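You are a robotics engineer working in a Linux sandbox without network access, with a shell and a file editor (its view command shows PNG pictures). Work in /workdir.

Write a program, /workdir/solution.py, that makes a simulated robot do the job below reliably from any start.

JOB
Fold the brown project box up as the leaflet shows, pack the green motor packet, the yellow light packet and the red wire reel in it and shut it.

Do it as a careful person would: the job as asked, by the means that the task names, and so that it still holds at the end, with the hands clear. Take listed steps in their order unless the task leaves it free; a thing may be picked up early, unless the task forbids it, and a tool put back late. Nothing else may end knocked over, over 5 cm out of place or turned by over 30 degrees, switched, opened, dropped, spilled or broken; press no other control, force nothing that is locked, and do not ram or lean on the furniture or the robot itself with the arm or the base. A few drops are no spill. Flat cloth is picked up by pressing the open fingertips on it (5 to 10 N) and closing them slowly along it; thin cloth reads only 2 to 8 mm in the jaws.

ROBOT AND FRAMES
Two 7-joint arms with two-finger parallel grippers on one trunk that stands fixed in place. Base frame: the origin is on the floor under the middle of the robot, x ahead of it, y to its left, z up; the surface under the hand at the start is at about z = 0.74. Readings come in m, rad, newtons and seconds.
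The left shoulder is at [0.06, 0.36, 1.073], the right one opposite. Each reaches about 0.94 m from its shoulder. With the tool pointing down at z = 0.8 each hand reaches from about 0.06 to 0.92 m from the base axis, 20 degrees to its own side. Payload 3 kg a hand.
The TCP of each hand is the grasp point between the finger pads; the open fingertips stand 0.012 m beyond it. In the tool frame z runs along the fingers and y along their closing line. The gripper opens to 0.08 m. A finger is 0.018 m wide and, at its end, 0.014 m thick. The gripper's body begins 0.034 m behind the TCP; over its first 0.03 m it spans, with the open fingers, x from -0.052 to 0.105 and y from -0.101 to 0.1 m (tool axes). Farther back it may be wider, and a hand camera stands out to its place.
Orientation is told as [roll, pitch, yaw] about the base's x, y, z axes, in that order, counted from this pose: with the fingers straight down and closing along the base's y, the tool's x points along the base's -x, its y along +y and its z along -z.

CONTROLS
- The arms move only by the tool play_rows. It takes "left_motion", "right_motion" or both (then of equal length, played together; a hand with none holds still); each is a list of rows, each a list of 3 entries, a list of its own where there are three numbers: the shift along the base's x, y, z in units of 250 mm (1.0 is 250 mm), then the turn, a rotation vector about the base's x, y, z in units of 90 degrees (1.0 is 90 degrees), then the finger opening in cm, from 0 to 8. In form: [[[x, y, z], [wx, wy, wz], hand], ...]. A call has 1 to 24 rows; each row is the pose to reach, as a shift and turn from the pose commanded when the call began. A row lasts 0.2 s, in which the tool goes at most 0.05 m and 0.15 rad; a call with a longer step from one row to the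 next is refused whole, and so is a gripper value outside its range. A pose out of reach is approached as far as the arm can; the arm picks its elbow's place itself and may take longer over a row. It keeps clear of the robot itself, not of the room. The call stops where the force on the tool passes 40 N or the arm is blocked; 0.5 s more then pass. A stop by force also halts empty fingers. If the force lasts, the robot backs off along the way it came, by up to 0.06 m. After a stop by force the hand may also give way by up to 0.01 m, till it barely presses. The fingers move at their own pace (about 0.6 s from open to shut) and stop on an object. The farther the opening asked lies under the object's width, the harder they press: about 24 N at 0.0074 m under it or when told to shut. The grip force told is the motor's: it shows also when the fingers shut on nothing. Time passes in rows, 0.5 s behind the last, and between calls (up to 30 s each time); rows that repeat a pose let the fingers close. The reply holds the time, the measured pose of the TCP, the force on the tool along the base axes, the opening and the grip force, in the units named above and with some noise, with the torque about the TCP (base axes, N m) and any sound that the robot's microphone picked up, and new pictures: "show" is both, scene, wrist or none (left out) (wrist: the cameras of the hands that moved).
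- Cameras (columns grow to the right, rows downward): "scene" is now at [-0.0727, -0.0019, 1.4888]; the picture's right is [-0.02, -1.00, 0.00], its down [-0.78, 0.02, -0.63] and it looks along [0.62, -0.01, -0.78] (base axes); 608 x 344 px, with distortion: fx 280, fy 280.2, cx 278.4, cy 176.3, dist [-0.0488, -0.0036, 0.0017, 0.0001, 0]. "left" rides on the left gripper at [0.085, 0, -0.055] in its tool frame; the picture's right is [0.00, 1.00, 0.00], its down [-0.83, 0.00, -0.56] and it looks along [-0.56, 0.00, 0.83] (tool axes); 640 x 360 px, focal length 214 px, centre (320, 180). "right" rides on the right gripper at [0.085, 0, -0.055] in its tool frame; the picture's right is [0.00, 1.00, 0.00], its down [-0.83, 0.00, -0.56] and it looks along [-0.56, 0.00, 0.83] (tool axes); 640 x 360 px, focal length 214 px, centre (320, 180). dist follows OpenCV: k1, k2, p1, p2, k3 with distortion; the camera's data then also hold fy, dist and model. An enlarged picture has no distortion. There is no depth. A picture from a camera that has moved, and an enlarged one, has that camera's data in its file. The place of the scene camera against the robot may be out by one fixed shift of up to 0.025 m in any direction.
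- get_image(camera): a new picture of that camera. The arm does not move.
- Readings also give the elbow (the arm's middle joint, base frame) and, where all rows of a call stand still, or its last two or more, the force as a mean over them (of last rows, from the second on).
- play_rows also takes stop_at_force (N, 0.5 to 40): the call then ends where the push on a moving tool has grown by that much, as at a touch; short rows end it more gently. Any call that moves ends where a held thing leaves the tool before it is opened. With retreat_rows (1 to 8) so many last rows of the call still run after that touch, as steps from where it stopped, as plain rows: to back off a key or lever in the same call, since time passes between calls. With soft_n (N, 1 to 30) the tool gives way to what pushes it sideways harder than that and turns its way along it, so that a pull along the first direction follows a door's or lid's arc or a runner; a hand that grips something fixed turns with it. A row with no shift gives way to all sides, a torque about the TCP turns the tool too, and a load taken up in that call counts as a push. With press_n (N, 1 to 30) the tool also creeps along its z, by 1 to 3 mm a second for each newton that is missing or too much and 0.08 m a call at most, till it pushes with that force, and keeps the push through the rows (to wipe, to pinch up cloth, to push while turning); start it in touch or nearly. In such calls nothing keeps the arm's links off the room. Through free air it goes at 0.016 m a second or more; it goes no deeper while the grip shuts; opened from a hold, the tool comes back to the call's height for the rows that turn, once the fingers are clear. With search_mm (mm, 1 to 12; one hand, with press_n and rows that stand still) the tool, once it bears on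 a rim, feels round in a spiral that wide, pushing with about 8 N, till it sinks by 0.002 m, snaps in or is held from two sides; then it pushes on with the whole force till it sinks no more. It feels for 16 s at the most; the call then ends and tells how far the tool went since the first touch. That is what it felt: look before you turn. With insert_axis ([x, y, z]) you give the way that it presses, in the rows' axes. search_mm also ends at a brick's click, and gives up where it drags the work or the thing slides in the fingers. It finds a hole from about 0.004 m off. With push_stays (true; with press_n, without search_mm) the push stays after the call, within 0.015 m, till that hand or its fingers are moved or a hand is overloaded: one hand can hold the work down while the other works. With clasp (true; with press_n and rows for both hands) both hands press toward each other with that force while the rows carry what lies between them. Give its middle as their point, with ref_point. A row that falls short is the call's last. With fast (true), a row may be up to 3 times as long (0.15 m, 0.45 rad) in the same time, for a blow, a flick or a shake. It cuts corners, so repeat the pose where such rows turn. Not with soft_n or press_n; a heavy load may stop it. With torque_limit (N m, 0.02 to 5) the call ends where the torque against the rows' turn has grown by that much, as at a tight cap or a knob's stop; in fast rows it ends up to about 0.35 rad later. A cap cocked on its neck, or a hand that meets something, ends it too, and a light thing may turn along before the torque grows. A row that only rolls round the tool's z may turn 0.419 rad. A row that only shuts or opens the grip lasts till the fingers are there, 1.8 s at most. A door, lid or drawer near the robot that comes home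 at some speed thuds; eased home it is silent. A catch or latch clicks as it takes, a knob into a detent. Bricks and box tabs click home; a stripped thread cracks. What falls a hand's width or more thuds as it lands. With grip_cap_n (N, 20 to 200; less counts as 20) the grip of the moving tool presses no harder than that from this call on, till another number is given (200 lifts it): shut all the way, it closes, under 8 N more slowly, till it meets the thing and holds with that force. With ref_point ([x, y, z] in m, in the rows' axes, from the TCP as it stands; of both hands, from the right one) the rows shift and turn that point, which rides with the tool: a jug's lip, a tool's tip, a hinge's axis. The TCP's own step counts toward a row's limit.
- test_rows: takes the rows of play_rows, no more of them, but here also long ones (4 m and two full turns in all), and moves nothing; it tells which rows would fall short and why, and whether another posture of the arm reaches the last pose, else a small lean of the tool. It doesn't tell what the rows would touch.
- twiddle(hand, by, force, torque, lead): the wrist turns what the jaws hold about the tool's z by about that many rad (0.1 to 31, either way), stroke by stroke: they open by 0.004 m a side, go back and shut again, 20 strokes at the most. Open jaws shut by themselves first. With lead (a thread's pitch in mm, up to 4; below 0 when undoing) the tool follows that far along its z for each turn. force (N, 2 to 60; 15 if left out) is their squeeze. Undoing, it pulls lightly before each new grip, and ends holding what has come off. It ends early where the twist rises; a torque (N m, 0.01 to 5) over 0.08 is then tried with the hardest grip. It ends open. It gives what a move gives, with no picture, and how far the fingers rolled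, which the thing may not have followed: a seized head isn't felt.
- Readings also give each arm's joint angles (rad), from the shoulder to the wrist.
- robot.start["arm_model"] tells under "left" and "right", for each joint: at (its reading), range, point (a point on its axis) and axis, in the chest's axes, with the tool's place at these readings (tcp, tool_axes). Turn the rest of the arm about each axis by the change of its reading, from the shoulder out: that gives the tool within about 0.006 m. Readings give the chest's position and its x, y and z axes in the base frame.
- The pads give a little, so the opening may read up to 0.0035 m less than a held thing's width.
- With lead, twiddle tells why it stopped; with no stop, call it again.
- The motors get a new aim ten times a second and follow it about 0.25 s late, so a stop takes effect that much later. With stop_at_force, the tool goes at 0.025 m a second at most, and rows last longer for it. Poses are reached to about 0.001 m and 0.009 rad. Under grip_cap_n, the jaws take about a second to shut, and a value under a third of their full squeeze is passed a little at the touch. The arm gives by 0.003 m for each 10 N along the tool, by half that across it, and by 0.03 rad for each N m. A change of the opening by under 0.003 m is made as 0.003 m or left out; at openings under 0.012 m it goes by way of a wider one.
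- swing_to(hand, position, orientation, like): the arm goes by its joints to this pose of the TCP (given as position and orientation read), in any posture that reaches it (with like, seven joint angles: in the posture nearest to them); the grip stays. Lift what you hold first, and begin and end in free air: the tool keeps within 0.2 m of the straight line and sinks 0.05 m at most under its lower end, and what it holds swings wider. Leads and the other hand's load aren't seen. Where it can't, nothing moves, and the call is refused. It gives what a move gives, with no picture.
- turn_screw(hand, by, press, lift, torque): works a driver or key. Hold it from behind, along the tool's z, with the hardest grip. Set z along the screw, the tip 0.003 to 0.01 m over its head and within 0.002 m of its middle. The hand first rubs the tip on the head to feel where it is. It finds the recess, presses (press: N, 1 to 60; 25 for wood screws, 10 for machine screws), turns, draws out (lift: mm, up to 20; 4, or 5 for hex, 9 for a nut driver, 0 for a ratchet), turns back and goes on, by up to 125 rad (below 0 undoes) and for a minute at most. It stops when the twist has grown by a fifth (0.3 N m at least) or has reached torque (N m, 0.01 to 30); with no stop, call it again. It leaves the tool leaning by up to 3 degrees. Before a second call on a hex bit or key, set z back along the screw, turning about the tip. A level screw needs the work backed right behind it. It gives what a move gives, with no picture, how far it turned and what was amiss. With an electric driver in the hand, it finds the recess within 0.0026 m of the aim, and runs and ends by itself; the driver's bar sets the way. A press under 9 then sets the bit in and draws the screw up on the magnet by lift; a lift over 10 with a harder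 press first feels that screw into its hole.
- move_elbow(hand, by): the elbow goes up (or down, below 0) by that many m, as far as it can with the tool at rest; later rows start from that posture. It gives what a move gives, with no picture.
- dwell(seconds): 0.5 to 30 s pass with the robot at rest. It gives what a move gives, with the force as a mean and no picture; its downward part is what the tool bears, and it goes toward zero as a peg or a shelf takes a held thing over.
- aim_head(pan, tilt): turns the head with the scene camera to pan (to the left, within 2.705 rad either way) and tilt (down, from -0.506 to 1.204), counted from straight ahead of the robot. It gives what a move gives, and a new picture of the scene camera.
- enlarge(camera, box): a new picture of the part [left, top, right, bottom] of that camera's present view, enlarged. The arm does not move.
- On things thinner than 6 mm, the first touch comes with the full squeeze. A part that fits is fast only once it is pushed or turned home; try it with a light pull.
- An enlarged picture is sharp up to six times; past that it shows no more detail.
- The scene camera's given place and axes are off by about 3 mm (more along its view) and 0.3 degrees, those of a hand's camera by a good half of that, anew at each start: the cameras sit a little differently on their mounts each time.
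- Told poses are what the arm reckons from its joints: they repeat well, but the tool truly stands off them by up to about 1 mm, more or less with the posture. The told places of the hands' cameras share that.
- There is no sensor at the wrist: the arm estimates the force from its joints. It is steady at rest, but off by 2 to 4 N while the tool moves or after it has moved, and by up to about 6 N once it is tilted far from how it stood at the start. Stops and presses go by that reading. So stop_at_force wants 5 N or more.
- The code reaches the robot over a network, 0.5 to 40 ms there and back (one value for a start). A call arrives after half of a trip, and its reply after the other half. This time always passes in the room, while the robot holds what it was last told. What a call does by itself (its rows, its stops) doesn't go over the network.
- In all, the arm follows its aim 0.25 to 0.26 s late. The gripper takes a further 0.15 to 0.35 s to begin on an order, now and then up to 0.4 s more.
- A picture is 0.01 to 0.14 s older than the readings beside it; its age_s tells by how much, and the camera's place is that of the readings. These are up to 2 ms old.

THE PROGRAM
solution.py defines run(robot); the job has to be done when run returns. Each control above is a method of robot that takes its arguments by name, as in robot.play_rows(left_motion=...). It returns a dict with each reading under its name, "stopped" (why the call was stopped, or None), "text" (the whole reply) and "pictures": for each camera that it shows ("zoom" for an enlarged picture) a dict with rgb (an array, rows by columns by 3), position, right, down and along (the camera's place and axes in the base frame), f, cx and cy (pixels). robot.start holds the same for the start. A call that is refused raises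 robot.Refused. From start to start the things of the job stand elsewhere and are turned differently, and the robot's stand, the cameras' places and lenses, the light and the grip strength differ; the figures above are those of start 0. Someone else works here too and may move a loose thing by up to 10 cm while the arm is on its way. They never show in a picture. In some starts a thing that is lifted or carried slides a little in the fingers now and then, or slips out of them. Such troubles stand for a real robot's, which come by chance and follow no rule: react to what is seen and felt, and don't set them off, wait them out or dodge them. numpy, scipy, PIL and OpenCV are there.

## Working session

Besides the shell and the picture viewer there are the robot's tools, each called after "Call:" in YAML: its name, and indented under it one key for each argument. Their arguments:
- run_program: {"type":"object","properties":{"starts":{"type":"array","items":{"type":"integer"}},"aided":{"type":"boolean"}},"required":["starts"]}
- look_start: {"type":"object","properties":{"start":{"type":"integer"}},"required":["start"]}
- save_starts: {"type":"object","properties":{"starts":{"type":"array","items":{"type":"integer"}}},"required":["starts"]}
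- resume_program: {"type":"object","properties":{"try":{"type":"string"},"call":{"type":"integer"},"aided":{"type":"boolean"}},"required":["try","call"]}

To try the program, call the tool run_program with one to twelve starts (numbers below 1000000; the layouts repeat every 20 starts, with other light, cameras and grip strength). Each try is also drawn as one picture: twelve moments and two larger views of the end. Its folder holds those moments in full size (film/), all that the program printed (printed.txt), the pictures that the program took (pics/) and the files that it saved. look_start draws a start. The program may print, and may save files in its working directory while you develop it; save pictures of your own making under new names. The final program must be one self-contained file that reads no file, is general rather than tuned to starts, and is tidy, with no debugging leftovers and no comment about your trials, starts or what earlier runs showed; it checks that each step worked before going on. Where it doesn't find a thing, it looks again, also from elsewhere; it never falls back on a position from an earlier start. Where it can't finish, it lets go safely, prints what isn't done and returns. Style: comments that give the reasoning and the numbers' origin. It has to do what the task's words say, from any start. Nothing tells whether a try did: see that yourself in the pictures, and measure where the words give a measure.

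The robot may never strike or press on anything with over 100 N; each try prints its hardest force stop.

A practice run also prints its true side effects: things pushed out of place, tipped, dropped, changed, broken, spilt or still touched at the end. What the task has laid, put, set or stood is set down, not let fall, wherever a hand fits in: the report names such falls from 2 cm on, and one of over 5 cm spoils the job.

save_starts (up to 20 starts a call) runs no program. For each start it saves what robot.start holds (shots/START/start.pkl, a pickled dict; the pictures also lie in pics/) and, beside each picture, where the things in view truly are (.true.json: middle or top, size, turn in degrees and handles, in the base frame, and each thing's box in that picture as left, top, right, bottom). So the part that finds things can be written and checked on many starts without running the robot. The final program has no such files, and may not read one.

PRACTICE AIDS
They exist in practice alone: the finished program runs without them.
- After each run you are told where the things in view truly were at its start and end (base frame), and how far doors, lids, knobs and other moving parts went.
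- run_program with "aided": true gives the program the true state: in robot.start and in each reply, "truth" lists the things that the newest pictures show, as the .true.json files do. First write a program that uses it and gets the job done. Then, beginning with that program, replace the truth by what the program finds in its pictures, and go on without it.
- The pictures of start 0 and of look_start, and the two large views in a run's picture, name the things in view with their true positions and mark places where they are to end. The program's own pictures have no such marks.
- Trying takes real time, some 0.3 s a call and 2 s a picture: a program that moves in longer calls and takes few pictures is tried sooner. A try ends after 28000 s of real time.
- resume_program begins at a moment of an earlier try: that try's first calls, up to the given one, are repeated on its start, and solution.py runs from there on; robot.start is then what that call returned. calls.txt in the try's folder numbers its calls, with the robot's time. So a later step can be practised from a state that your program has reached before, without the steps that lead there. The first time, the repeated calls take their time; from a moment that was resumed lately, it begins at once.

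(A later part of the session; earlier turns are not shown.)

```bash
cd /workdir && cat dev/build dev/hook.py dev/x8.py dev/ed.py dev/lg; ls runs | tail -30
```

```text
#!/usr/bin/env python3
# build [final] [until=WORDS] [from=RUNDIR:WORDS] [v] [extra=FILE]
import sys, glob, re
o=dict((a.split('=',1)+[1])[:2] for a in sys.argv[1:])
s=''.join(open(f).read() for f in sorted(glob.glob('/workdir/src/?_*.py')))
if 'final' not in o:
    states=[]
    for spec in o.get('from','').split(',') if 'from' in o else []:
        run,frm=spec.split(':'); f=sorted(glob.glob('/workdir/runs/%s/state_*%s*.b64'%(run,frm.replace(' ','_'))))[0]; states.append((open(f).read(),frm)); print(f)
    s+='\n\nSTATES=%r\nUNTIL=%r\nVERBOSE=%r\n'%(states,o.get('until'),int(o.get('v',0)))+open('/workdir/dev/hook.py').read()
    if 'extra' in o: s+=open('/workdir/dev/'+o['extra']).read()
compile(s,'solution.py','exec'); open('/workdir/solution.py','w').write(s); print(len(s.split('\n')),'lines')


# ================= development hook (not part of the final program)
import pickle, zlib, base64, os
np.set_printoptions(precision=1, suppress=True, linewidth=250)
OURS = ['brown project box'] + [i.name for i in ITEMS]
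class Dev: n = 0; truth = {}; fresh = set(); log = open('log.txt', 'w'); t = 0; job = None; frm = None
def L(*a): print('#%d t%.0f' % (Dev.n, Dev.t), *a, file=Dev.log, flush=True)
def tname(n): return 'brown project box ' + n.replace('near wing', 'left lid wing').replace('far wing', 'right lid wing').replace('near ', 'left ').replace('far ', 'right ').replace('flap', 'lid flap')
def ab(n): return {'floor': 'FL', 'flap': 'Fp', 'lid': 'Li', 'far wing': 'fW', 'near wing': 'nW'}.get(n) or ''.join(w[0] if w in ('near', 'far') else w[0].upper() for w in n.split())
def tangles(): return {n: Dev.truth[tname(n)]['now'] for n in PANELS if tname(n) in Dev.truth}
def tbox():
    b = Dev.truth.get('brown project box')
    return b and Frame(b['centre'][0] * 1000, b['centre'][1] * 1000, b['yaw'])
def note(r):
    Dev.t = r.get('time_s', Dev.t); Dev.fresh = set()
    for t in r.get('truth') or []:
        old = Dev.truth.get(t['name'])
        if old and t['name'] in OURS and np.linalg.norm(np.subtract(t['centre'], old['centre'])) > .02 and min(np.linalg.norm(np.subtract(t['centre'], Dev.job.arms.readings[h + '_position'])) for h in SIDE) > .05 and 'inside' not in t['name']:
            L('MOVED', t['name'], old['centre'], t['centre'])
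        Dev.truth[t['name']] = t; Dev.fresh.add(t['name'])
_call = Arms.call
def call(self, control, **a):
    r = _call(self, control, **a); Dev.n += 1; note(r)
    if r.get('stopped'): L('STOP', r['stopped'][:110], hands())
    for l in r['text'].split('\n'):
        if l.startswith('heard'): L(l[:100])
    if control == 'play_rows':
        for l in r['text'].split('\n'):
            if not re.match(r'(left_|right_|chest|head|time_s|heard|stopped|truth|(left|right) joints allow|played|nothing|stops so far)', l) and l.strip(): L('TEXT', l[:300])
    if VERBOSE and control in ('play_rows', 'dwell'): L('   ', hands(), angs(), joints(self) if VERBOSE > 1 else '')
    return r
Arms.call = call
_play = Arms.play
def joints(self): return ' '.join('%s[%s] e%s' % (h[0], I(np.degrees(self.readings[h + '_joint angles'])), I(1000 * np.array(self.readings[h + '_elbow']))) for h in SIDE)
def play(self, ways, **k):
    try: return _play(self, ways, **k)
    except Upset as u:
        if 'short' in str(u):
            L('SHORT', hands(), 'lag', [I(self.lag(h)) for h in ways], joints(self))
            try: L('TEST', self.robot.test_rows(**{h + '_motion': [[[0, 0, 0], [0, 0, 0], self.aim[h].o / 10]] for h in ways})['text'][:400]); Dev.n += 1
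            except Exception as e: L('TEST', e)
        raise
Arms.play = play
I = lambda v: ','.join('%d' % round(x) for x in v)
def hands():
    j = Dev.job; F = tbox() or j.box
    return ' '.join('%s %s o%.0f F%s' % (h[0], I(F.local(j.arms.pose(h).p)), j.arms.pose(h).o, I(np.array(j.arms.readings[h + '_contact_force']) @ F.R)) for h in SIDE)
def angs(): return ' '.join('%s%.0f' % (ab(n), a) for n, a in tangles().items() if abs(a) > 1.5 and not (n in Dev.job.locked and abs(a - 90) < 3.5))
def err():
    j = Dev.job; T = tbox()
    return 'box %s y%.1f' % (I(j.box.c[:2]), j.box.yaw) + (' e%s %.1f' % (T.local(j.box.c)[:2], wrap(j.box.yaw - T.yaw)) + (' TILT%g' % Dev.truth['brown project box']['tilt'] if Dev.truth['brown project box']['tilt'] else '') if T else '')
_place = BoxView.place
def place(self, frame, angles, loose, reaches):
    r = _place(self, frame, angles, loose, reaches); Dev.share = r[1]; Dev.mis = self.misfit(r[0], angles, 4); return r
BoxView.place = place
_look = Bench.look
def look(self, *creases):
    self.follow(); before = dict(box=(*self.box.c[:2], self.box.yaw), angles=dict(self.angles), loose=self.loose(), creases=creases, fix=self.fix['scene'], hue=self.white, held=bool(self.held))
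    try: _look(self, *creases)
    finally:
        T = tangles(); B = tbox()
        pickle.dump(dict(before, truth=T, tbox=B and (*B.c[:2], B.yaw)), open('look_%03d.pkl' % Dev.n, 'wb'))
        L('look', err(), 'sh%.2f mis%.0f' % (Dev.share, Dev.mis), ' '.join('%s=%.0f/%s' % (ab(n), self.angles.get(n, 0), '%.0f' % T[n] if n in T else '?') for n in creases), '|', angs() if creases else '')
Bench.look = look
_align = align
def align(views, *a, **k):
    x, s = _align(views, *a, **k)
    if len(views) > 3: L('calib', (100 * s).round(), x[3:6], x[6:9] * 1000, x[9:12], x[15:18])
    return x, s
_find = find_item
def find_item(view, item, near, within, floor=0.0):
    f = _find(view, item, near, within, floor); t = Dev.truth.get(item.name)
    L('find', item.name.split()[0], 'f%.0f' % view.picture['f'], f and '%s y%.0f h%d' % (I(f.frame.c[:2]), f.frame.yaw, f.size[2]), t and f and 'e%s %.0f' % (f.frame.c[:2] - np.array(t['centre'][:2]) * 1000, wrap(2 * (f.frame.yaw - t['yaw'])) / 2), t and 'z%.0f t%g' % (t['centre'][2] * 1000 - 740, t['tilt']))
    return f
Job.find_item = staticmethod(find_item)
_edge = Folder.press_edge
def press_edge(self, *a):
    f = _edge(self, *a); L('edge felt %.1f' % f, hands()); return f
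Folder.press_edge = press_edge
_print = print
def print(*a, **k):
    if 'file' not in k: L('PRINT', *a)
    _print(*a, **k)
_drift = drift
def drift(*a):
    d = _drift(*a); j = Dev.job; t = Dev.truth.get(j.load[1].name); L('drift %.1f' % d, t and 'hang %.1f' % (j.arms.pose(j.load[0]).p[2] - 1000 * t['foot_top_z'][0])); return d
def freeze(j):
    fr = lambda F: F and (*F.c[:2], F.yaw)
    return dict(n=Dev.n, t=Dev.t, fix=j.fix, hue=j.white, box=fr(j.box), angles=j.angles, locked=j.locked, work=fr(j.work), edge=j.edge, room=None if j.room is None else np.clip(j.room, -100, 100).astype('i1'),
                found={i.name: (fr(f.frame), f.size) for i, f in j.found.items() if f}, held=j.held and (*j.held[:2], tuple(j.held[2]), fr(j.held[3])), aim={h: tuple(q) for h, q in j.arms.aim.items()}, clicks=j.arms.clicks,
                scene=j.scene and {k: v for k, v in j.scene.picture.items() if k != 'rgb'}, truth=Dev.truth)
def thaw(j, s):
    Dev.n = s['n']; Dev.truth = s['truth']; j.fix = s['fix']; j.white = s["hue"] if isinstance(s["hue"], dict) else {c: np.array(s["hue"], float) for c in j.fix}; j.box = Frame(*s['box']); j.angles = s['angles']; j.locked = s['locked']; j.work = Frame(*s['work']); j.edge = s['edge']; j.room = s['room'].astype(float)
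    j.found = {i: Found(Frame(*s['found'][i.name][0]), s['found'][i.name][1]) for i in ITEMS if i.name in s['found']}
    j.held = s['held'] and (*s['held'][:2], Pose(*s['held'][2]), Frame(*s['held'][3])); j.arms.aim = {h: Pose(*q) for h, q in s['aim'].items()}; j.arms.clicks = s['clicks']
    j.scene = View(dict(s['scene'], rgb=np.full((344, 608, 3), 99, "u1")), j.fix["scene"], np.zeros(2)); j.top = TopView(j.scene)
_attempt = Bench.attempt
def attempt(self, what, *a, **k):
    if Dev.job is None:
        Dev.job = self; note(self.arms.readings)
        if STATES and self.arms.readings['time_s'] > 0:
            ss = [(pickle.loads(zlib.decompress(base64.b64decode(s))), w) for s, w in STATES]
            s, Dev.frm = min(ss, key=lambda sw: sum(np.linalg.norm(sw[0]['aim'][h][0] - self.arms.pose(h).p) for h in SIDE) + abs(sw[0].get('t', Dev.t) - Dev.t))
            thaw(self, s)
    if Dev.frm and Dev.frm not in what: return
    Dev.frm = None
    open('state_%03d_%s.b64' % (Dev.n, what.replace(' ', '_')), 'wb').write(base64.b64encode(zlib.compress(pickle.dumps(freeze(self)))))
    if UNTIL and UNTIL in what: L('END', err(), angs()); raise StopIteration
    L('==', what, joints(self.arms) if VERBOSE else ''); _attempt(self, what, *a, **k)
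    if 'things' in what: L('work', I(self.work.c[:2]), 'edge', self.edge, err())
Bench.attempt = attempt
_run = run
def run(robot):
    try: _run(robot)
    except StopIteration: return
    Dev.job.box_view(Dev.job.box, 60); B = tbox()
    L('FINAL', err(), angs(), B and [(I(B.local(np.array(t['centre']) * 1000)), t['tilt']) for t in [Dev.truth.get(i.name) for i in ITEMS] if t])
FIX= {'scene': [-18.08589, -2.49885, 1.65404, -0.00099, -0.00237, -0.00239], 'left': [0.78702, -0.72009, -3.62334, -0.00014, -0.00047, 0.00047], 'right': [-0.49142, 0.52246, 1.45712, -0.00157, 0.00112, -0.00175]}
WHITE= {'scene': [0.0825, 0.1432], 'left': [0.0609, -0.0449], 'right': [0.0788, 0.1554]}
SCENE= {'position': [-0.0806, -0.003, 1.48], 'right': [-0.0363, -0.9993, 0.0], 'down': [-0.8394, 0.0305, -0.5427], 'along': [0.5424, -0.0197, -0.8399], 'f': 294.6, 'cx': 278.4, 'cy': 176.3, 'fy': 294.8, 'dist': [-0.0488, -0.0036, 0.0017, 0.0001, 0], 'model': 'radial', 'age_s': 0.023}
def run(robot):
    j = Dev.job = Job(robot); note(j.arms.readings)
    j.fix = {k: np.array(v) for k, v in FIX.items()}; j.white = {k: np.array(v) for k, v in WHITE.items()}
    j.scene = j.picture('scene'); j.close_up(tbox().c[None], 150); j.box = tbox(); L(angs(), err(), joints(j.arms))
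    j.arms.aim = {h: q._replace(o=80) for h, q in j.arms.aim.items()}
    j.angles = {'front wall': 90, 'wall top': 88, 'inner wall': 91, **{e + n: 90 for e in END.values() for n in ('side', 'front ear')}}
    j.locked = set(j.angles); T = tangles()
    j.angles.update({'near back ear': 90, 'far back ear': 90, 'back wall': 43, 'lid': 16, 'flap': 55, 'near wing': 96, 'far wing': 96})
    j.look()
    _p = Arms.play
    def play(self, ways, **k):
        if len(ways) == 2 and len(ways['left']) > 20:
            for a in range(0, 25, 3): _p(self, {h: w[a:a + 3] for h, w in ways.items()}); L('box', err())
            return False
        return _p(self, ways, **k)
    Arms.play = play
    try: j.tuck_in()
    except Upset as u: L('upset', u)
    L('END', err(), angs())
def sub(f,a,b):
    p='/workdir/'+(f if '/' in f else 'src/'+[x for x in __import__('os').listdir('/workdir/src') if x.startswith(f+'_')][0]); s=open(p).read()
    assert s.count(a)>=1,(f,a); open(p,'w').write(s.replace(a,b))
    if s.count(a)>1: print('note: %d matches'%s.count(a),a[:50])
def cut(f,a,b,new):
    p='/workdir/'+(f if '/' in f else 'src/'+[x for x in __import__('os').listdir('/workdir/src') if x.startswith(f+'_')][0]); s=open(p).read()
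    i=s.index(a); j=s.index(b,i) if b else len(s); open(p,'w').write(s[:i]+new+s[j:])
#!/bin/bash
# lg RUN START FROM TO
f=$(ls -d /workdir/runs/$1*_start$2)/log.txt
sed -n "/$3/,/${4:-NEVER}/p" $f | grep -v 'stops so far' | sed 's/stopped in //; s/the force on the tool //; s/(the readings are.*now //; s/; the commanded pose[^l]*l[i ]* l /  l /; s/PRINT While trying to /! /' | cut -c1-${W:-190}
093_start1021
093_start1022
093_start1023
093_start1024
093_start1025
093_start1026
093_start1027
093_start1030
093_start1031
093_start1035
093_start1039
094_start1035
095_start1027
096_start2001
096_start2006
096_start2007
096_start2008
096_start2009
096_start2012
096_start2013
096_start2014
096_start2015
096_start2016
096_start2017
096_start2018
097_start2007
097_start2016
098_start2007
099_start2007
100_start2007
```

```bash
cd /workdir && cut -c1-200 runs/099_start2007/log.txt; for s in 1021 1022 1023 1024 1025 1026 1027 1030 1031 1035 1039; do echo "-- $s"; W=130 dev/lg 093 $s "== shut" | grep -E "look|STOP|!" | tail -6; done
```

```text
#2 t649 FW89 WT95 IW84 nS90 nBE91 fS92 box 527,-50 y4.0 e[0. 0.] 0.0 l[-123,41,117,151,-43,59,-63] e24,551,1335 r[-73,40,76,142,-62,45,-40] e199,-548,1301
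#3 t649 look box 527,-49 y3.8 e[-0.2  0.9] -0.2 sh0.96 mis162  | 
#4 t652     l 1,336,100 o80 F0,-2,0 r -41,-243,100 o80 F0,0,1 WT95 IW84 BW43 Li16 Fp55 nBE91 nW98 fW96 l[-62,24,66,144,-43,33,-50] e201,466,1348 r[-74,40,76,142,-62,45,-40] e199,-548,1301
#5 t655     l 1,336,100 o80 F0,-2,0 r -1,-48,66 o80 F-1,-2,2 WT95 IW84 BW43 Li16 Fp55 nBE91 nW98 fBE90 fW96 l[-62,24,66,144,-43,33,-50] e201,466,1348 r[-58,78,65,131,-58,26,-52] e290,-590,1106
#6 t655 look box 527,-49 y3.8 e[-0.2  0.7] -0.2 sh0.86 mis163  | 
#7 t657     l 0,336,100 o80 F0,-3,0 r 0,-48,52 o80 F-2,0,23 WT95 IW84 BW43 Li16 Fp55 nBE91 nW98 fBE90 fW96 l[-62,24,66,144,-43,33,-50] e201,466,1348 r[-57,79,63,130,-58,24,-53] e293,-587,1098
#8 t657 look box 527,-49 y3.8 e[0.1 0.7] -0.2 sh0.88 mis171  | 
#9 t661     l -21,252,74 o62 F0,-2,0 r 0,-48,52 o80 F-1,0,23 WT95 IW84 BW43 Li16 Fp55 nBE91 nW98 fBE90 fW96 l[-61,40,63,150,-3,9,3] e239,526,1290 r[-57,79,63,130,-58,24,-54] e293,-587,1098
#10 t666     l -21,33,60 o62 F1,1,1 r 1,-49,52 o80 F-1,-2,22 WT95 IW84 BW91 Li55 Fp55 nBE91 nW98 fBE90 fW96 l[-17,46,51,133,5,-3,17] e332,377,1253 r[-57,79,63,130,-58,24,-54] e293,-588,1099
#11 t672     l -22,35,60 o62 F0,0,0 r 1,-46,52 o80 F-1,-1,22 WT95 IW84 BW91 Li54 Fp55 nBE91 nW98 fBE90 fW96 l[-17,46,51,133,5,-3,17] e332,376,1253 r[-57,79,63,130,-58,24,-54] e293,-588,1098
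#12 t674     l -20,40,60 o62 F0,-1,1 r -8,-86,70 o80 F-1,-1,1 WT95 IW84 BW91 Li51 Fp55 nBE91 nW98 fBE90 fW96 l[-17,46,51,133,5,-3,17] e332,376,1253 r[-66,77,66,133,-55,29,-58] e258,-617,1110
#13 t675     l -19,41,60 o62 F1,-2,1 r 33,-102,97 o80 F-1,-2,0 WT95 IW84 BW91 Li51 Fp55 nBE91 nW98 fBE90 fW96 l[-17,46,51,133,5,-3,17] e332,377,1253 r[-57,63,70,127,-56,39,-47] e284,-565,1193
#14 t675 look box 528,-58 y5.7 e[0.6 0.4] -0.3 sh0.67 mis200  | 
#15 t676     l -19,42,60 o62 F2,-3,1 r 36,-66,97 o80 F-1,-2,1 WT95 IW84 BW90 Li50 Fp55 nBE91 nW98 fBE90 fW96 l[-17,47,51,133,5,-3,17] e332,376,1253 r[-52,63,69,125,-56,39,-46] e302,-544,1193
#16 t677     l -21,42,59 o62 F1,5,4 r 35,-58,83 o80 F-1,-7,0 WT95 IW84 BW91 Li50 Fp76 nBE91 nW98 fBE90 fW96 l[-15,47,50,133,6,-5,19] e334,370,1251 r[-51,64,68,124,-58,38,-45] e308,-542,1183
#16 t677 box box 528,-58 y5.7 e[-0.5  7.6] -1.3
#17 t678     l -21,42,59 o62 F1,5,6 r 34,-54,77 o80 F0,-8,-1 WT95 IW84 BW91 Li50 Fp89 nBE91 nW98 fBE90 fW96 l[-16,47,50,133,6,-5,19] e334,370,1250 r[-50,64,67,124,-58,38,-45] e311,-538,1181
#17 t678 box box 528,-58 y5.7 e[-0.5  7.6] -1.3
#18 t679     l -20,41,59 o62 F0,5,9 r 34,-48,72 o80 F1,-8,-2 WT95 IW84 BW91 Li50 Fp101 nBE91 nW98 fBE90 fW96 l[-16,47,50,133,5,-5,19] e335,371,1249 r[-48,65,66,123,-59,37,-44] e315,-534,1179
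#18 t679 box box 528,-58 y5.7 e[-0.5  7.6] -1.3
#19 t680     l -21,41,58 o62 F-1,3,10 r 34,-45,68 o80 F0,-7,-2 WT95 IW84 BW90 Li52 Fp109 nBE91 nW98 fBE90 fW96 l[-15,47,50,133,5,-6,19] e336,370,1248 r[-48,65,65,123,-59,36,-43] e318,-531,1177
#19 t680 box box 528,-58 y5.7 e[-0.5  7.6] -1.3
#20 t682     l -21,40,54 o63 F-1,1,12 r 34,-42,61 o80 F-1,-5,-3 WT95 IW84 BW88 Li58 Fp114 nBE91 nW98 fBE90 fW96 l[-15,48,50,133,5,-6,18] e337,369,1245 r[-47,65,64,123,-60,36,-43] e321,-528,1174
#20 t682 box box 528,-58 y5.7 e[-0.5  7.6] -1.3
#21 t683     l -20,40,49 o63 F-1,2,14 r 34,-42,52 o80 F-1,-4,-3 WT95 IW84 BW84 Li68 Fp113 nBE91 nW98 fBE90 fW96 l[-15,49,49,132,5,-6,18] e340,369,1241 r[-46,65,63,122,-61,35,-43] e324,-526,1171
#21 t683 box box 528,-58 y5.7 e[-0.5  7.6] -1.3
#22 t684     l -20,36,41 o62 F0,0,3 r 35,-47,52 o80 F-1,-5,1 WT95 IW84 BW85 Li77 Fp111 nBE89 nW98 fBE90 fW96 l[-14,49,48,132,5,-6,18] e342,365,1238 r[-46,66,63,122,-60,35,-43] e323,-527,1170
#22 t684 box box 528,-58 y5.7 e[0.  3.5] -1.3
#23 t685     l -20,36,39 o62 F-1,0,5 r 35,-50,52 o80 F-1,-5,1 WT95 IW84 BW85 Li80 Fp103 nBE89 nW97 fBE90 fW96 l[-13,49,48,131,5,-6,18] e342,362,1237 r[-46,66,63,122,-60,35,-44] e322,-529,1170
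#23 t685 box box 528,-58 y5.7 e[0.  3.5] -1.3
#24 t686     l -21,35,37 o62 F0,0,5 r 34,-52,52 o80 F-1,-5,1 WT95 IW84 BW86 Li81 Fp100 nBE89 nW97 fBE90 fW95 l[-13,49,47,131,5,-6,18] e343,361,1236 r[-47,66,63,122,-60,35,-44] e322,-529,1170
#24 t686 box box 528,-58 y5.7 e[-0.1  2.5] -1.3
#25 t687     l -21,36,37 o62 F-1,-1,3 r 32,-150,72 o80 F0,0,1 WT95 IW84 BW86 Li82 Fp92 nBE89 nW97 fBE89 fW95 l[-13,50,47,131,5,-6,18] e343,362,1235 r[-61,64,68,126,-56,40,-55] e270,-585,1182
#26 t688     l -20,36,35 o62 F-1,0,1 r 30,-148,72 o80 F0,-1,2 WT95 IW84 BW86 Li87 Fp91 nBE89 nW97 fBE89 fW95 l[-3,43,40,129,8,-2,22] e323,319,1262 r[-61,64,67,126,-56,40,-55] e271,-585,1182
#27 t695     l -20,36,35 o62 F-2,-1,0 r 30,-148,72 o80 F0,-1,2 WT95 IW84 BW86 Li87 Fp91 nBE89 nW97 fBE89 fW95 l[-3,43,40,129,8,-2,22] e323,319,1262 r[-61,64,67,126,-56,40,-55] e271,-585,1182
#28 t696     l -17,56,79 o62 F1,-2,-1 r 30,-148,72 o80 F0,-1,1 WT95 IW84 BW86 Li87 Fp91 nBE89 nW97 fBE89 fW95 l[-10,36,46,134,9,2,22] e298,343,1296 r[-61,64,67,126,-56,40,-55] e271,-585,1182
#29 t700     l 23,340,100 o80 F1,-2,0 r -58,-235,100 o80 F0,-1,0 WT95 IW84 BW86 Li87 Fp91 nBE89 nW97 fBE89 fW95 l[-48,16,55,146,-28,28,-59] e198,414,1364 r[-75,41,76,142,-62,46,-40] e194,-553,1299
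#30 t702     l 136,449,240 o80 F1,0,-1 r -58,-235,100 o80 F0,-1,0 WT95 IW84 BW86 Li87 Fp91 nBE89 nW97 fBE89 fW95 l[-66,9,63,125,-10,51,-87] e163,410,1379 r[-75,41,76,142,-62,46,-40] e195,-553,1299
#35 t708     l 23,339,100 o80 F1,-2,0 r -59,-235,100 o80 F0,-1,0 WT95 IW84 BW86 Li87 Fp91 nBE89 nW97 fBE89 fW95 l[-59,23,64,144,-41,32,-50] e203,453,1351 r[-75,41,76,142,-62,46,-40] e194,-553,1299
#36 t708 look box 528,-62 y7.6 e[-0.   0.5] -0.4 sh0.97 mis0 Li=86/87 | WT95 IW84 BW86 Li87 Fp91 nBE89 nW97 fBE89 fW95
#36 t708 END box 528,-62 y7.6 e[-0.   0.5] -0.4 WT95 IW84 BW86 Li87 Fp91 nBE89 nW97 fBE89 fW95
-- 1021
#361 t672 look box 523,-50 y0.9 e[-0.1  0.5] -0.1 sh0.88 mis162  | 
#363 t675 look box 523,-50 y0.9 e[0.1 0.2] -0.1 sh0.87 mis210  | 
#369 t692 look box 524,-66 y2.5 e[-0.1  0. ] -0.5 sh0.48 mis676  | 
#384 t722 look box 524,-77 y4.4 e[0.2 0. ] -0.6 sh0.94 mis1 Li=86/87 | WT95 IW84 BW86 Fp91 nBE89 nW93 fBE89 fW95
#390 t743 look box 524,-76 y4.0 e[0.1 0.1] -0.0 sh0.93 mis0 Li=91/93 | WT95 IW84 BW86 Fp86 nBE89 nW92 fBE89 fW95
-- 1022
#348 t658 look box 470,-113 y1.7 e[0.  1.8] -0.3 sh0.88 mis322  | 
#350 t661 look box 470,-113 y1.6 e[0.3 1.6] -0.4 sh0.89 mis332  | 
#356 t678 look box 471,-128 y3.4 e[0.6 0.5] 0.4 sh0.63 mis536  | 
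#371 t709 look box 470,-138 y5.3 e[0.2 1.3] 0.3 sh0.99 mis3 Li=86/87 | WT95 IW84 BW86 Fp91 nBE89 nW97 fBE89 fW98
#377 t728 look box 470,-137 y5.2 e[0.4 0.8] 0.2 sh0.99 mis0 Li=90/93 | WT95 IW84 BW86 Fp86 nBE89 nW97 fBE89 fW98
-- 1023
#340 t640 look box 521,-60 y0.6 e[ 1.3 -0.2] -0.4 sh0.82 mis266  | 
#342 t642 look box 522,-60 y0.6 e[ 1.7 -0.5] -0.4 sh0.84 mis267  | 
#348 t660 look box 522,-69 y1.6 e[ 1.8 -0.1] -0.4 sh0.66 mis170  | 
#363 t688 look box 522,-73 y3.2 e[1.5 0.2] 0.2 sh0.96 mis0 Li=88/88 | WT95 IW84 BW87 Fp90 nBE89 nW94 fBE89 fW98
#369 t708 look box 523,-72 y3.1 e[ 1.5 -0.3] 0.1 sh0.92 mis0 Li=91/93 | WT95 IW84 BW87 Fp86 nBE89 nW94 fBE89 fW97
-- 1024
#339 t641 look box 560,32 y-0.3 e[ 0.4 -0.3] 0.7 sh0.87 mis171  | 
#341 t643 look box 560,32 y-0.3 e[ 0.5 -1. ] -0.3 sh0.91 mis192  | 
#347 t661 look box 561,27 y0.3 e[ 1.2 -0.6] 0.3 sh0.70 mis106  | 
#356 t683 look box 561,22 y1.1 e[ 1.3 -0.7] 0.1 sh0.96 mis2 Li=88/88 | WT85 IW94 BW87 Fp90 nBE89 nW95 fBE89 fW97
#362 t703 look box 561,23 y1.0 e[ 0.3 -0.3] -0.0 sh0.93 mis0 Li=90/93 | WT86 IW94 BW87 Fp86 nBE89 nW95 fBE89 fW97
-- 1025
#377 t691 look box 463,-101 y2.0 e[-0.1  0.6] -0.0 sh0.83 mis233  | 
#379 t694 look box 463,-102 y2.0 e[-0.1  0.4] -0.0 sh0.82 mis270  | 
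#385 t711 look box 463,-107 y2.9 e[ 0.4 -0.1] -0.1 sh0.64 mis175  | 
#400 t742 look box 464,-111 y3.8 e[ 0.7 -0. ] -0.2 sh0.96 mis0 Li=88/89 | IW86 BW87 Fp90 nBE89 nW95 fBE89 fW97
#406 t761 look box 464,-111 y3.8 e[-0.2  0.4] -0.2 sh0.92 mis0 Li=90/93 | IW86 BW87 Fp86 nBE89 nW95 fBE89 fW96
-- 1026
#367 t690 look box 492,-83 y0.3 e[0.5 0.1] 0.3 sh0.84 mis230  | 
#369 t693 look box 492,-83 y0.3 e[ 0.9 -0.2] 0.3 sh0.84 mis217  | 
#375 t710 look box 492,-88 y1.1 e[1.  0.1] 0.1 sh0.65 mis144  | 
#390 t742 look box 492,-92 y2.1 e[0.7 0.9] 0.1 sh0.94 mis2 Li=88/89 | BW87 Fp90 nBE89 nW97 fBE89 fW96
#396 t762 look box 492,-91 y2.0 e[0.8 0. ] 0.0 sh0.95 mis0 Li=90/93 | BW87 Fp86 nBE89 nW97 fBE89 fW96
-- 1027
#392 t716 look box 519,-42 y-1.2 e[-0.6  0.5] -0.2 sh0.86 mis216  | 
#394 t718 look box 520,-42 y-1.3 e[-0.5  0.3] -0.3 sh0.87 mis223  | 
#400 t736 look box 520,-56 y0.7 e[0.2 1.1] -0.3 sh0.52 mis580  | 
#415 t765 look box 520,-64 y2.5 e[0.1 1. ] 0.5 sh0.97 mis9 Li=87/87 | WT95 IW84 BW86 Fp90 nBE89 nW91 fBE89 fW94
#421 t785 look box 520,-64 y2.3 e[0.4 1.4] 0.3 sh0.92 mis0 Li=91/93 | WT95 IW84 BW86 Fp86 nBE89 nW91 fBE89 fW93
-- 1030
#393 t711 look box 450,-105 y-0.2 e[0.7 1.3] 0.8 sh0.89 mis376  | 
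#395 t714 look box 450,-105 y-0.3 e[1.1 1. ] 0.7 sh0.88 mis287  | 
#401 t732 look box 451,-120 y1.0 e[0.9 0.9] 0.0 sh0.62 mis431  | 
#416 t762 look box 451,-129 y2.7 e[1.5 1. ] -0.3 sh0.96 mis1 Li=87/87 | WT95 IW84 BW86 Fp90 nBE89 nW96 fBE89 fW98
#422 t782 look box 452,-128 y2.6 e[0.7 0.8] -0.4 sh0.93 mis0 Li=90/93 | WT95 IW84 BW86 Fp86 nBE89 nW96 fBE89 fW97
-- 1031
#355 t680 look box 507,-94 y-0.1 e[1.3 2.5] -0.1 sh0.89 mis286  | 
#357 t683 look box 507,-94 y-0.2 e[1.4 2.2] -0.2 sh0.88 mis253  | 
#363 t700 look box 508,-110 y2.0 e[1.9 1.6] 0.0 sh0.51 mis804  | 
#378 t732 look box 508,-120 y4.1 e[1.5 1.3] 0.1 sh0.97 mis1 Li=85/86 | WT95 IW84 BW86 Li86 Fp91 nBE89 nW96 fBE89 fW97
#384 t752 look box 508,-119 y4.0 e[1.6 2. ] -0.0 sh0.97 mis0 Li=90/93 | WT95 IW84 BW86 Fp86 nBE89 nW95 fBE89 fW97
-- 1035
#429 t794 look box 473,-100 y-2.3 e[-0.1 -0.4] -0.3 sh0.87 mis267  | 
#431 t796 look box 473,-100 y-2.3 e[0.  0.2] -0.3 sh0.87 mis264  | 
#437 t815 look box 473,-104 y-1.9 e[0.3 0.2] 0.1 sh0.65 mis177  | 
#452 t846 look box 473,-109 y-1.1 e[-0.3 -0.2] -0.1 sh0.94 mis2 Li=88/88 | WT94 IW86 BW87 Fp90 nBE89 nW95 fBE89 fW98
#458 t866 look box 473,-109 y-0.8 e[-0.6 -0.1] 0.2 sh0.91 mis0 Li=91/93 | WT94 IW86 BW87 Fp86 nBE89 nW95 fBE89 fW98
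-- 1039
#388 t720 look box 411,-110 y2.5 e[-0.7  0.2] -0.5 sh0.88 mis251  | 
#390 t722 look box 412,-111 y2.4 e[-0.  -0.6] -0.6 TILT1 sh0.84 mis263  | 
#396 t740 look box 412,-119 y3.6 e[0.2 0.4] -0.4 sh0.54 mis213  | 
#411 t771 look box 411,-123 y4.6 e[0.1 0.2] -0.4 sh0.98 mis3 Li=88/88 | WT95 IW84 BW87 Fp90 nBE89 nW96 fBE89 fW96
#423 t798 look box 411,-122 y4.6 e[-0.1  0.5] -0.4 sh0.99 mis0 Li=90/93 | WT95 IW84 BW87 Fp86 nBE89 nW96 fBE89 fW96
```

```bash
cd /workdir && grep -h "drift" runs/0[7-9]*/log.txt | awk '{print $4, $6}' | sort -n | uniq -c | tail -30; ls runs/*/state_*turn* | sed 's/.*start\([0-9]*\).*/\1/' | awk '{print $1%20}' | sort -n | uniq -c | tr '\n' ' '
```

```text
      1 0.0 2.2
      1 0.0 2.5
      1 0.0 2.6
      5 0.0 2.8
      2 0.0 2.9
      7 0.0 3.0
      5 0.0 3.1
      9 0.0 3.2
     10 0.0 3.3
     15 0.0 3.4
      7 0.0 3.5
      5 0.0 3.6
     11 0.0 3.7
     15 0.0 3.8
     10 0.0 3.9
     11 0.0 4.0
      3 0.0 4.1
     15 0.0 4.2
      7 0.0 4.3
      8 0.0 4.4
      1 0.0 4.5
      5 0.0 4.6
      2 0.0 4.7
      1 0.0 4.8
      1 0.0 5.0
      1 0.0 5.8
      1 4.6 9.9
      1 5.1 10.7
      5 0       4 1       3 2       3 3       3 4       6 5       3 6       5 7       1 8       3 9       3 10       3 11       2 12       1 13       2 14       3 15       2 16       1 17       4 18       5 19 
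```

```bash
cd /workdir && for f in runs/0[6-9]*/log.txt; do awk -v f=$f '/== /{step=$0} /MOVED/{print f, "|", step, "|", $0}' $f; done | sed 's/runs.//; s/.log.txt//; s/ l\[.*e[-0-9,]* |/ |/' | cut -c1-190 | tail -40; ls runs/093_start1021/state_* | tail -4; ls runs/093_start1022/state_* | tail -2
```

```text
087_start16 | #351 t654 == shut the box | #358 t671 MOVED red wire reel [0.486, -0.059, 0.753] [0.485, -0.079, 0.753]
087_start16 | #351 t654 == shut the box | #359 t673 MOVED brown project box [0.487, -0.108, 0.741] [0.496, -0.164, 0.741]
087_start16 | #351 t654 == shut the box | #359 t673 MOVED green motor packet [0.525, -0.119, 0.753] [0.534, -0.169, 0.753]
087_start16 | #351 t654 == shut the box | #359 t673 MOVED yellow light packet [0.45, -0.121, 0.752] [0.461, -0.18, 0.752]
087_start17 | #67 t82 == turn the blank | #72 t90 MOVED brown project box [0.501, 0.041, 0.742] [0.488, -0.031, 0.745]
087_start17 | #67 t82 == turn the blank | #73 t94 MOVED brown project box [0.488, -0.031, 0.745] [0.524, -0.05, 0.746]
087_start18 | #67 t83 == turn the blank | #72 t93 MOVED brown project box [0.491, -0.183, 0.742] [0.485, -0.035, 0.744]
087_start18 | #67 t83 == turn the blank | #73 t96 MOVED brown project box [0.485, -0.035, 0.744] [0.523, -0.059, 0.745]
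087_start18 | #307 t617 == pack the yellow light packet | #313 t623 MOVED yellow light packet [0.471, -0.178, 0.749] [0.404, -0.148, 0.749]
093_start1020 | #67 t81 == turn the blank | #72 t90 MOVED brown project box [0.541, 0.002, 0.742] [0.483, -0.02, 0.744]
093_start1020 | #67 t81 == turn the blank | #73 t94 MOVED brown project box [0.483, -0.02, 0.744] [0.523, -0.051, 0.746]
093_start1020 | #322 t640 == pack the red wire reel | #330 t646 MOVED red wire reel [0.591, -0.272, 0.75] [0.64, -0.344, 0.75]
093_start1021 | #57 t62 == turn the blank | #75 t88 MOVED brown project box [0.622, 0.046, 0.742] [0.567, -0.005, 0.744]
093_start1021 | #57 t62 == turn the blank | #76 t93 MOVED brown project box [0.567, -0.005, 0.744] [0.523, -0.051, 0.745]
093_start1021 | #329 t641 == pack the red wire reel | #335 t646 MOVED red wire reel [0.427, -0.263, 0.75] [0.431, -0.32, 0.75]
093_start1022 | #46 t46 == turn the blank | #51 t55 MOVED brown project box [0.469, -0.051, 0.742] [0.428, -0.059, 0.744]
093_start1022 | #46 t46 == turn the blank | #52 t60 MOVED brown project box [0.428, -0.059, 0.744] [0.468, -0.115, 0.743]
093_start1023 | #55 t58 == turn the blank | #60 t67 MOVED brown project box [0.536, -0.039, 0.742] [0.476, -0.012, 0.744]
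093_start1023 | #55 t58 == turn the blank | #61 t71 MOVED brown project box [0.476, -0.012, 0.744] [0.52, -0.06, 0.744]
093_start1024 | #55 t64 == turn the blank | #60 t74 MOVED brown project box [0.632, 0.072, 0.742] [0.518, 0.092, 0.745]
093_start1024 | #55 t64 == turn the blank | #61 t80 MOVED brown project box [0.518, 0.092, 0.745] [0.555, 0.029, 0.744]
093_start1025 | #57 t62 == turn the blank | #62 t70 MOVED brown project box [0.471, -0.004, 0.742] [0.5, -0.085, 0.745]
093_start1025 | #57 t62 == turn the blank | #63 t73 MOVED brown project box [0.5, -0.085, 0.745] [0.464, -0.103, 0.745]
093_start1026 | #67 t80 == turn the blank | #72 t88 MOVED brown project box [0.409, -0.048, 0.742] [0.446, -0.05, 0.744]
093_start1026 | #67 t80 == turn the blank | #73 t92 MOVED brown project box [0.446, -0.05, 0.744] [0.488, -0.085, 0.745]
093_start1027 | #56 t62 == turn the blank | #87 t105 MOVED brown project box [0.427, 0.029, 0.742] [0.475, 0.0, 0.743]
093_start1027 | #56 t62 == turn the blank | #88 t110 MOVED brown project box [0.475, 0.0, 0.743] [0.516, -0.055, 0.744]
093_start1030 | #55 t62 == turn the blank | #60 t70 MOVED brown project box [0.451, -0.043, 0.742] [0.486, -0.084, 0.744]
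093_start1030 | #55 t62 == turn the blank | #61 t73 MOVED brown project box [0.486, -0.084, 0.744] [0.449, -0.107, 0.746]
093_start1031 | #55 t65 == turn the blank | #60 t75 MOVED brown project box [0.507, 0.057, 0.742] [0.54, -0.037, 0.744]
093_start1031 | #55 t65 == turn the blank | #61 t81 MOVED brown project box [0.54, -0.037, 0.744] [0.5, -0.094, 0.745]
093_start1031 | #155 t320 == bring the things round to the front | #189 t372 MOVED yellow light packet [0.496, 0.311, 0.749] [0.511, 0.35, 0.749]
093_start1031 | #155 t320 == bring the things round to the front | #191 t375 MOVED yellow light packet [0.512, 0.354, 0.749] [0.521, 0.375, 0.749]
093_start1035 | #67 t79 == turn the blank | #72 t89 MOVED brown project box [0.458, 0.009, 0.742] [0.432, -0.057, 0.744]
093_start1035 | #67 t79 == turn the blank | #73 t94 MOVED brown project box [0.432, -0.057, 0.744] [0.472, -0.116, 0.744]
093_start1039 | #55 t66 == turn the blank | #60 t77 MOVED brown project box [0.478, 0.083, 0.742] [0.449, -0.053, 0.744]
093_start1039 | #55 t66 == turn the blank | #61 t83 MOVED brown project box [0.449, -0.053, 0.744] [0.408, -0.112, 0.744]
097_start2007 | #56 t62 == turn the blank | #61 t71 MOVED brown project box [0.421, 0.013, 0.742] [0.475, 0.002, 0.744]
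097_start2007 | #56 t62 == turn the blank | #62 t76 MOVED brown project box [0.475, 0.002, 0.744] [0.515, -0.052, 0.744]
097_start2016 | #67 t81 == turn the blank | #73 t93 MOVED brown project box [0.445, -0.047, 0.744] [0.489, -0.084, 0.744]
runs/093_start1021/state_307_pack_the_yellow_light_packet.b64
runs/093_start1021/state_329_pack_the_red_wire_reel.b64
runs/093_start1021/state_355_see_that_all_is_packed.b64
runs/093_start1021/state_358_shut_the_box.b64
runs/093_start1022/state_342_see_that_all_is_packed.b64
runs/093_start1022/state_345_shut_the_box.b64
```

```bash
cd /workdir && for f in runs/0[6-9]*/log.txt; do awk -v f=$f '/== /{step=$0} /MOVED (red|green|yellow)/{print f, "|", step, "|", $0}' $f; done | grep -v "shut the box" | sed 's/runs.//; s/.log.txt//; s/ l\[.*e[-0-9,]* |/ |/; s/#[0-9]* t[0-9]* //g' | cut -c1-170 | tail -30; W=200 dev/lg 087 16 "== shut" | head -20
```

```text
061_start0 | == pack the red wire reel | MOVED red wire reel [0.58, -0.26, 0.75] [0.606, -0.211, 0.75]
062_start7 | == clear the table round the blank | MOVED green motor packet [0.549, 0.368, 0.75] [0.571, 0.318, 0.75]
070_start19 | == pack the green motor packet | MOVED green motor packet [0.431, 0.346, 0.75] [0.387, 0.427, 0.75]
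070_start19 | == pack the green motor packet | MOVED green motor packet [0.485, -0.15, 0.916] [0.487, -0.151, 0.753]
071_start19 |  | MOVED green motor packet [0.431, 0.346, 0.75] [0.485, -0.15, 0.753]
072_start19 |  | MOVED green motor packet [0.475, -0.149, 0.823] [0.475, -0.149, 0.753]
077_start4 | == bring the things round to the front | MOVED yellow light packet [0.544, 0.308, 0.749] [0.493, 0.285, 0.749]
077_start6 | == clear the table round the blank | MOVED red wire reel [0.586, -0.206, 0.75] [0.601, -0.26, 0.75]
080_start19 | == clear the table round the blank | MOVED red wire reel [0.452, -0.148, 0.75] [0.398, -0.125, 0.75]
084_start12 | == raise the front wall | MOVED red wire reel [0.46, -0.332, 0.75] [0.373, -0.354, 0.75]
084_start14 | == pack the yellow light packet | MOVED yellow light packet [0.472, -0.166, 0.749] [0.43, -0.23, 0.749]
084_start8 | == turn the blank | MOVED green motor packet [0.346, 0.104, 0.75] [0.343, 0.136, 0.75]
087_start1003 | == clear the table round the blank | MOVED green motor packet [0.608, 0.209, 0.75] [0.554, 0.236, 0.75]
087_start18 | == pack the yellow light packet | MOVED yellow light packet [0.471, -0.178, 0.749] [0.404, -0.148, 0.749]
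093_start1020 | == pack the red wire reel | MOVED red wire reel [0.591, -0.272, 0.75] [0.64, -0.344, 0.75]
093_start1021 | == pack the red wire reel | MOVED red wire reel [0.427, -0.263, 0.75] [0.431, -0.32, 0.75]
093_start1031 | == bring the things round to the front | MOVED yellow light packet [0.496, 0.311, 0.749] [0.511, 0.35, 0.749]
093_start1031 | == bring the things round to the front | MOVED yellow light packet [0.512, 0.354, 0.749] [0.521, 0.375, 0.749]
#351 t654 == shut the box l[-121,43,115,151,-45,61,-62] e25,563,1326 r[-84,29,79,151,-55,36,-48] e158,-519,1341
#352 t657     l -21,335,101 o80 F0,2,0 r -20,-246,100 o80 F0,0,-2 BW46 Li15 Fp54 nBE90 nW92 fBE90 fW86 l[-64,22,73,149,-44,31,-43] e193,453,1357 r[-84,29,79,151,-55,36,-48] e157,-519,1341
#353 t659     l -21,334,101 o80 F-1,1,-1 r 1,-49,65 o80 F1,-1,0 BW46 Li15 Fp54 nBE90 nW92 fBE90 fW86 l[-64,22,73,149,-44,31,-43] e193,453,1357 r[-64,67,61,142,-52,15,-56] e259,-604,1159
#354 t659 look box 486,-90 y0.5 e[-0.2  0.2] 0.5 sh0.84 mis231  | 
#355 t662     l -21,334,101 o80 F-1,1,-1 r 0,-49,52 o79 F-3,-1,26 BW46 Li15 Fp54 nBE90 nW92 fBE90 fW86 l[-64,22,73,149,-44,31,-43] e193,453,1357 r[-63,68,59,142,-53,14,-57] e265,-602,1150
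#356 t662 look box 486,-89 y0.4 e[-0.2  0.7] 0.4 sh0.85 mis197  | 
#357 t666     l -20,253,75 o62 F1,-2,1 r 0,-49,52 o79 F-2,-1,26 BW45 Li15 Fp54 nBE90 nW92 fBE90 fW86 l[-57,40,64,153,-6,6,7] e249,514,1290 r[-63,68,59,142,-53,14,-57] e264,-603,1150
#358 t671 MOVED red wire reel [0.486, -0.059, 0.753] [0.485, -0.079, 0.753]
#358 t671 STOP row 22 (right hand): passed its limit at 40 N (the readings are from after th l -19,57,68 o62 F1,1,0 r -2,-33,51 o80 F2,0,0
#358 t671     l -19,57,68 o62 F1,1,0 r -2,-33,51 o80 F2,0,0 BW90 Li36 Fp59 nBE92 nW92 fBE92 fW86 l[-15,47,52,135,3,-5,20] e332,363,1253 r[-63,68,59,142,-53,15,-57] e263,-604,1151
#358 t671 ! shut the box: row 22 (right hand): passed its limit at 40 N the measured one.
#359 t673 MOVED brown project box [0.487, -0.108, 0.741] [0.496, -0.164, 0.741]
#359 t673 MOVED green motor packet [0.525, -0.119, 0.753] [0.534, -0.169, 0.753]
#359 t673 MOVED yellow light packet [0.45, -0.121, 0.752] [0.461, -0.18, 0.752]
#359 t673     l -10,115,110 o74 F1,-2,0 r -4,23,51 o80 F0,-1,-1 BW68 Li23 Fp55 nBE90 nW92 fBE90 fW86 l[-18,40,58,137,4,-1,22] e308,369,1285 r[-63,68,59,142,-53,14,-57] e263,-604,1151
#360 t676     l -10,114,109 o74 F2,-1,0 r -4,22,110 o80 F1,0,-1 BW68 Li23 Fp54 nBE90 nW92 fBE90 fW85 l[-18,41,58,137,4,-1,22] e309,370,1284 r[-70,65,69,145,-49,20,-56] e236,-614,1178
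#361 t680     l 63,562,230 o80 F0,1,-1 r -90,-223,230 o80 F2,-1,-2 BW68 Li23 Fp54 nBE90 nW92 fBE90 fW85 l[-118,48,113,150,-50,64,-58] e28,586,1307 r[-117,50,112,150,-51,66,-58] e27,-593,1299
#367 t680 look box 378,544 y89.6 e[ 19.5 718.1] 78.6 sh0.00 mis2731 Li=12/23 BW=49/68 | BW68 Li23 Fp54 nBE90 nW92 fBE90 fW85
#367 t680 ! shut the box: the box is not where it was.
#368 t684     l 63,561,240 o80 F0,2,0 r -90,-223,230 o80 F2,0,-1 BW68 Li23 Fp54 nBE90 nW92 fBE90 fW85 l[-118,49,114,150,-50,65,-58] e23,587,1305 r[-117,50,112,150,-51,66,-58] e27,-593,1299
```

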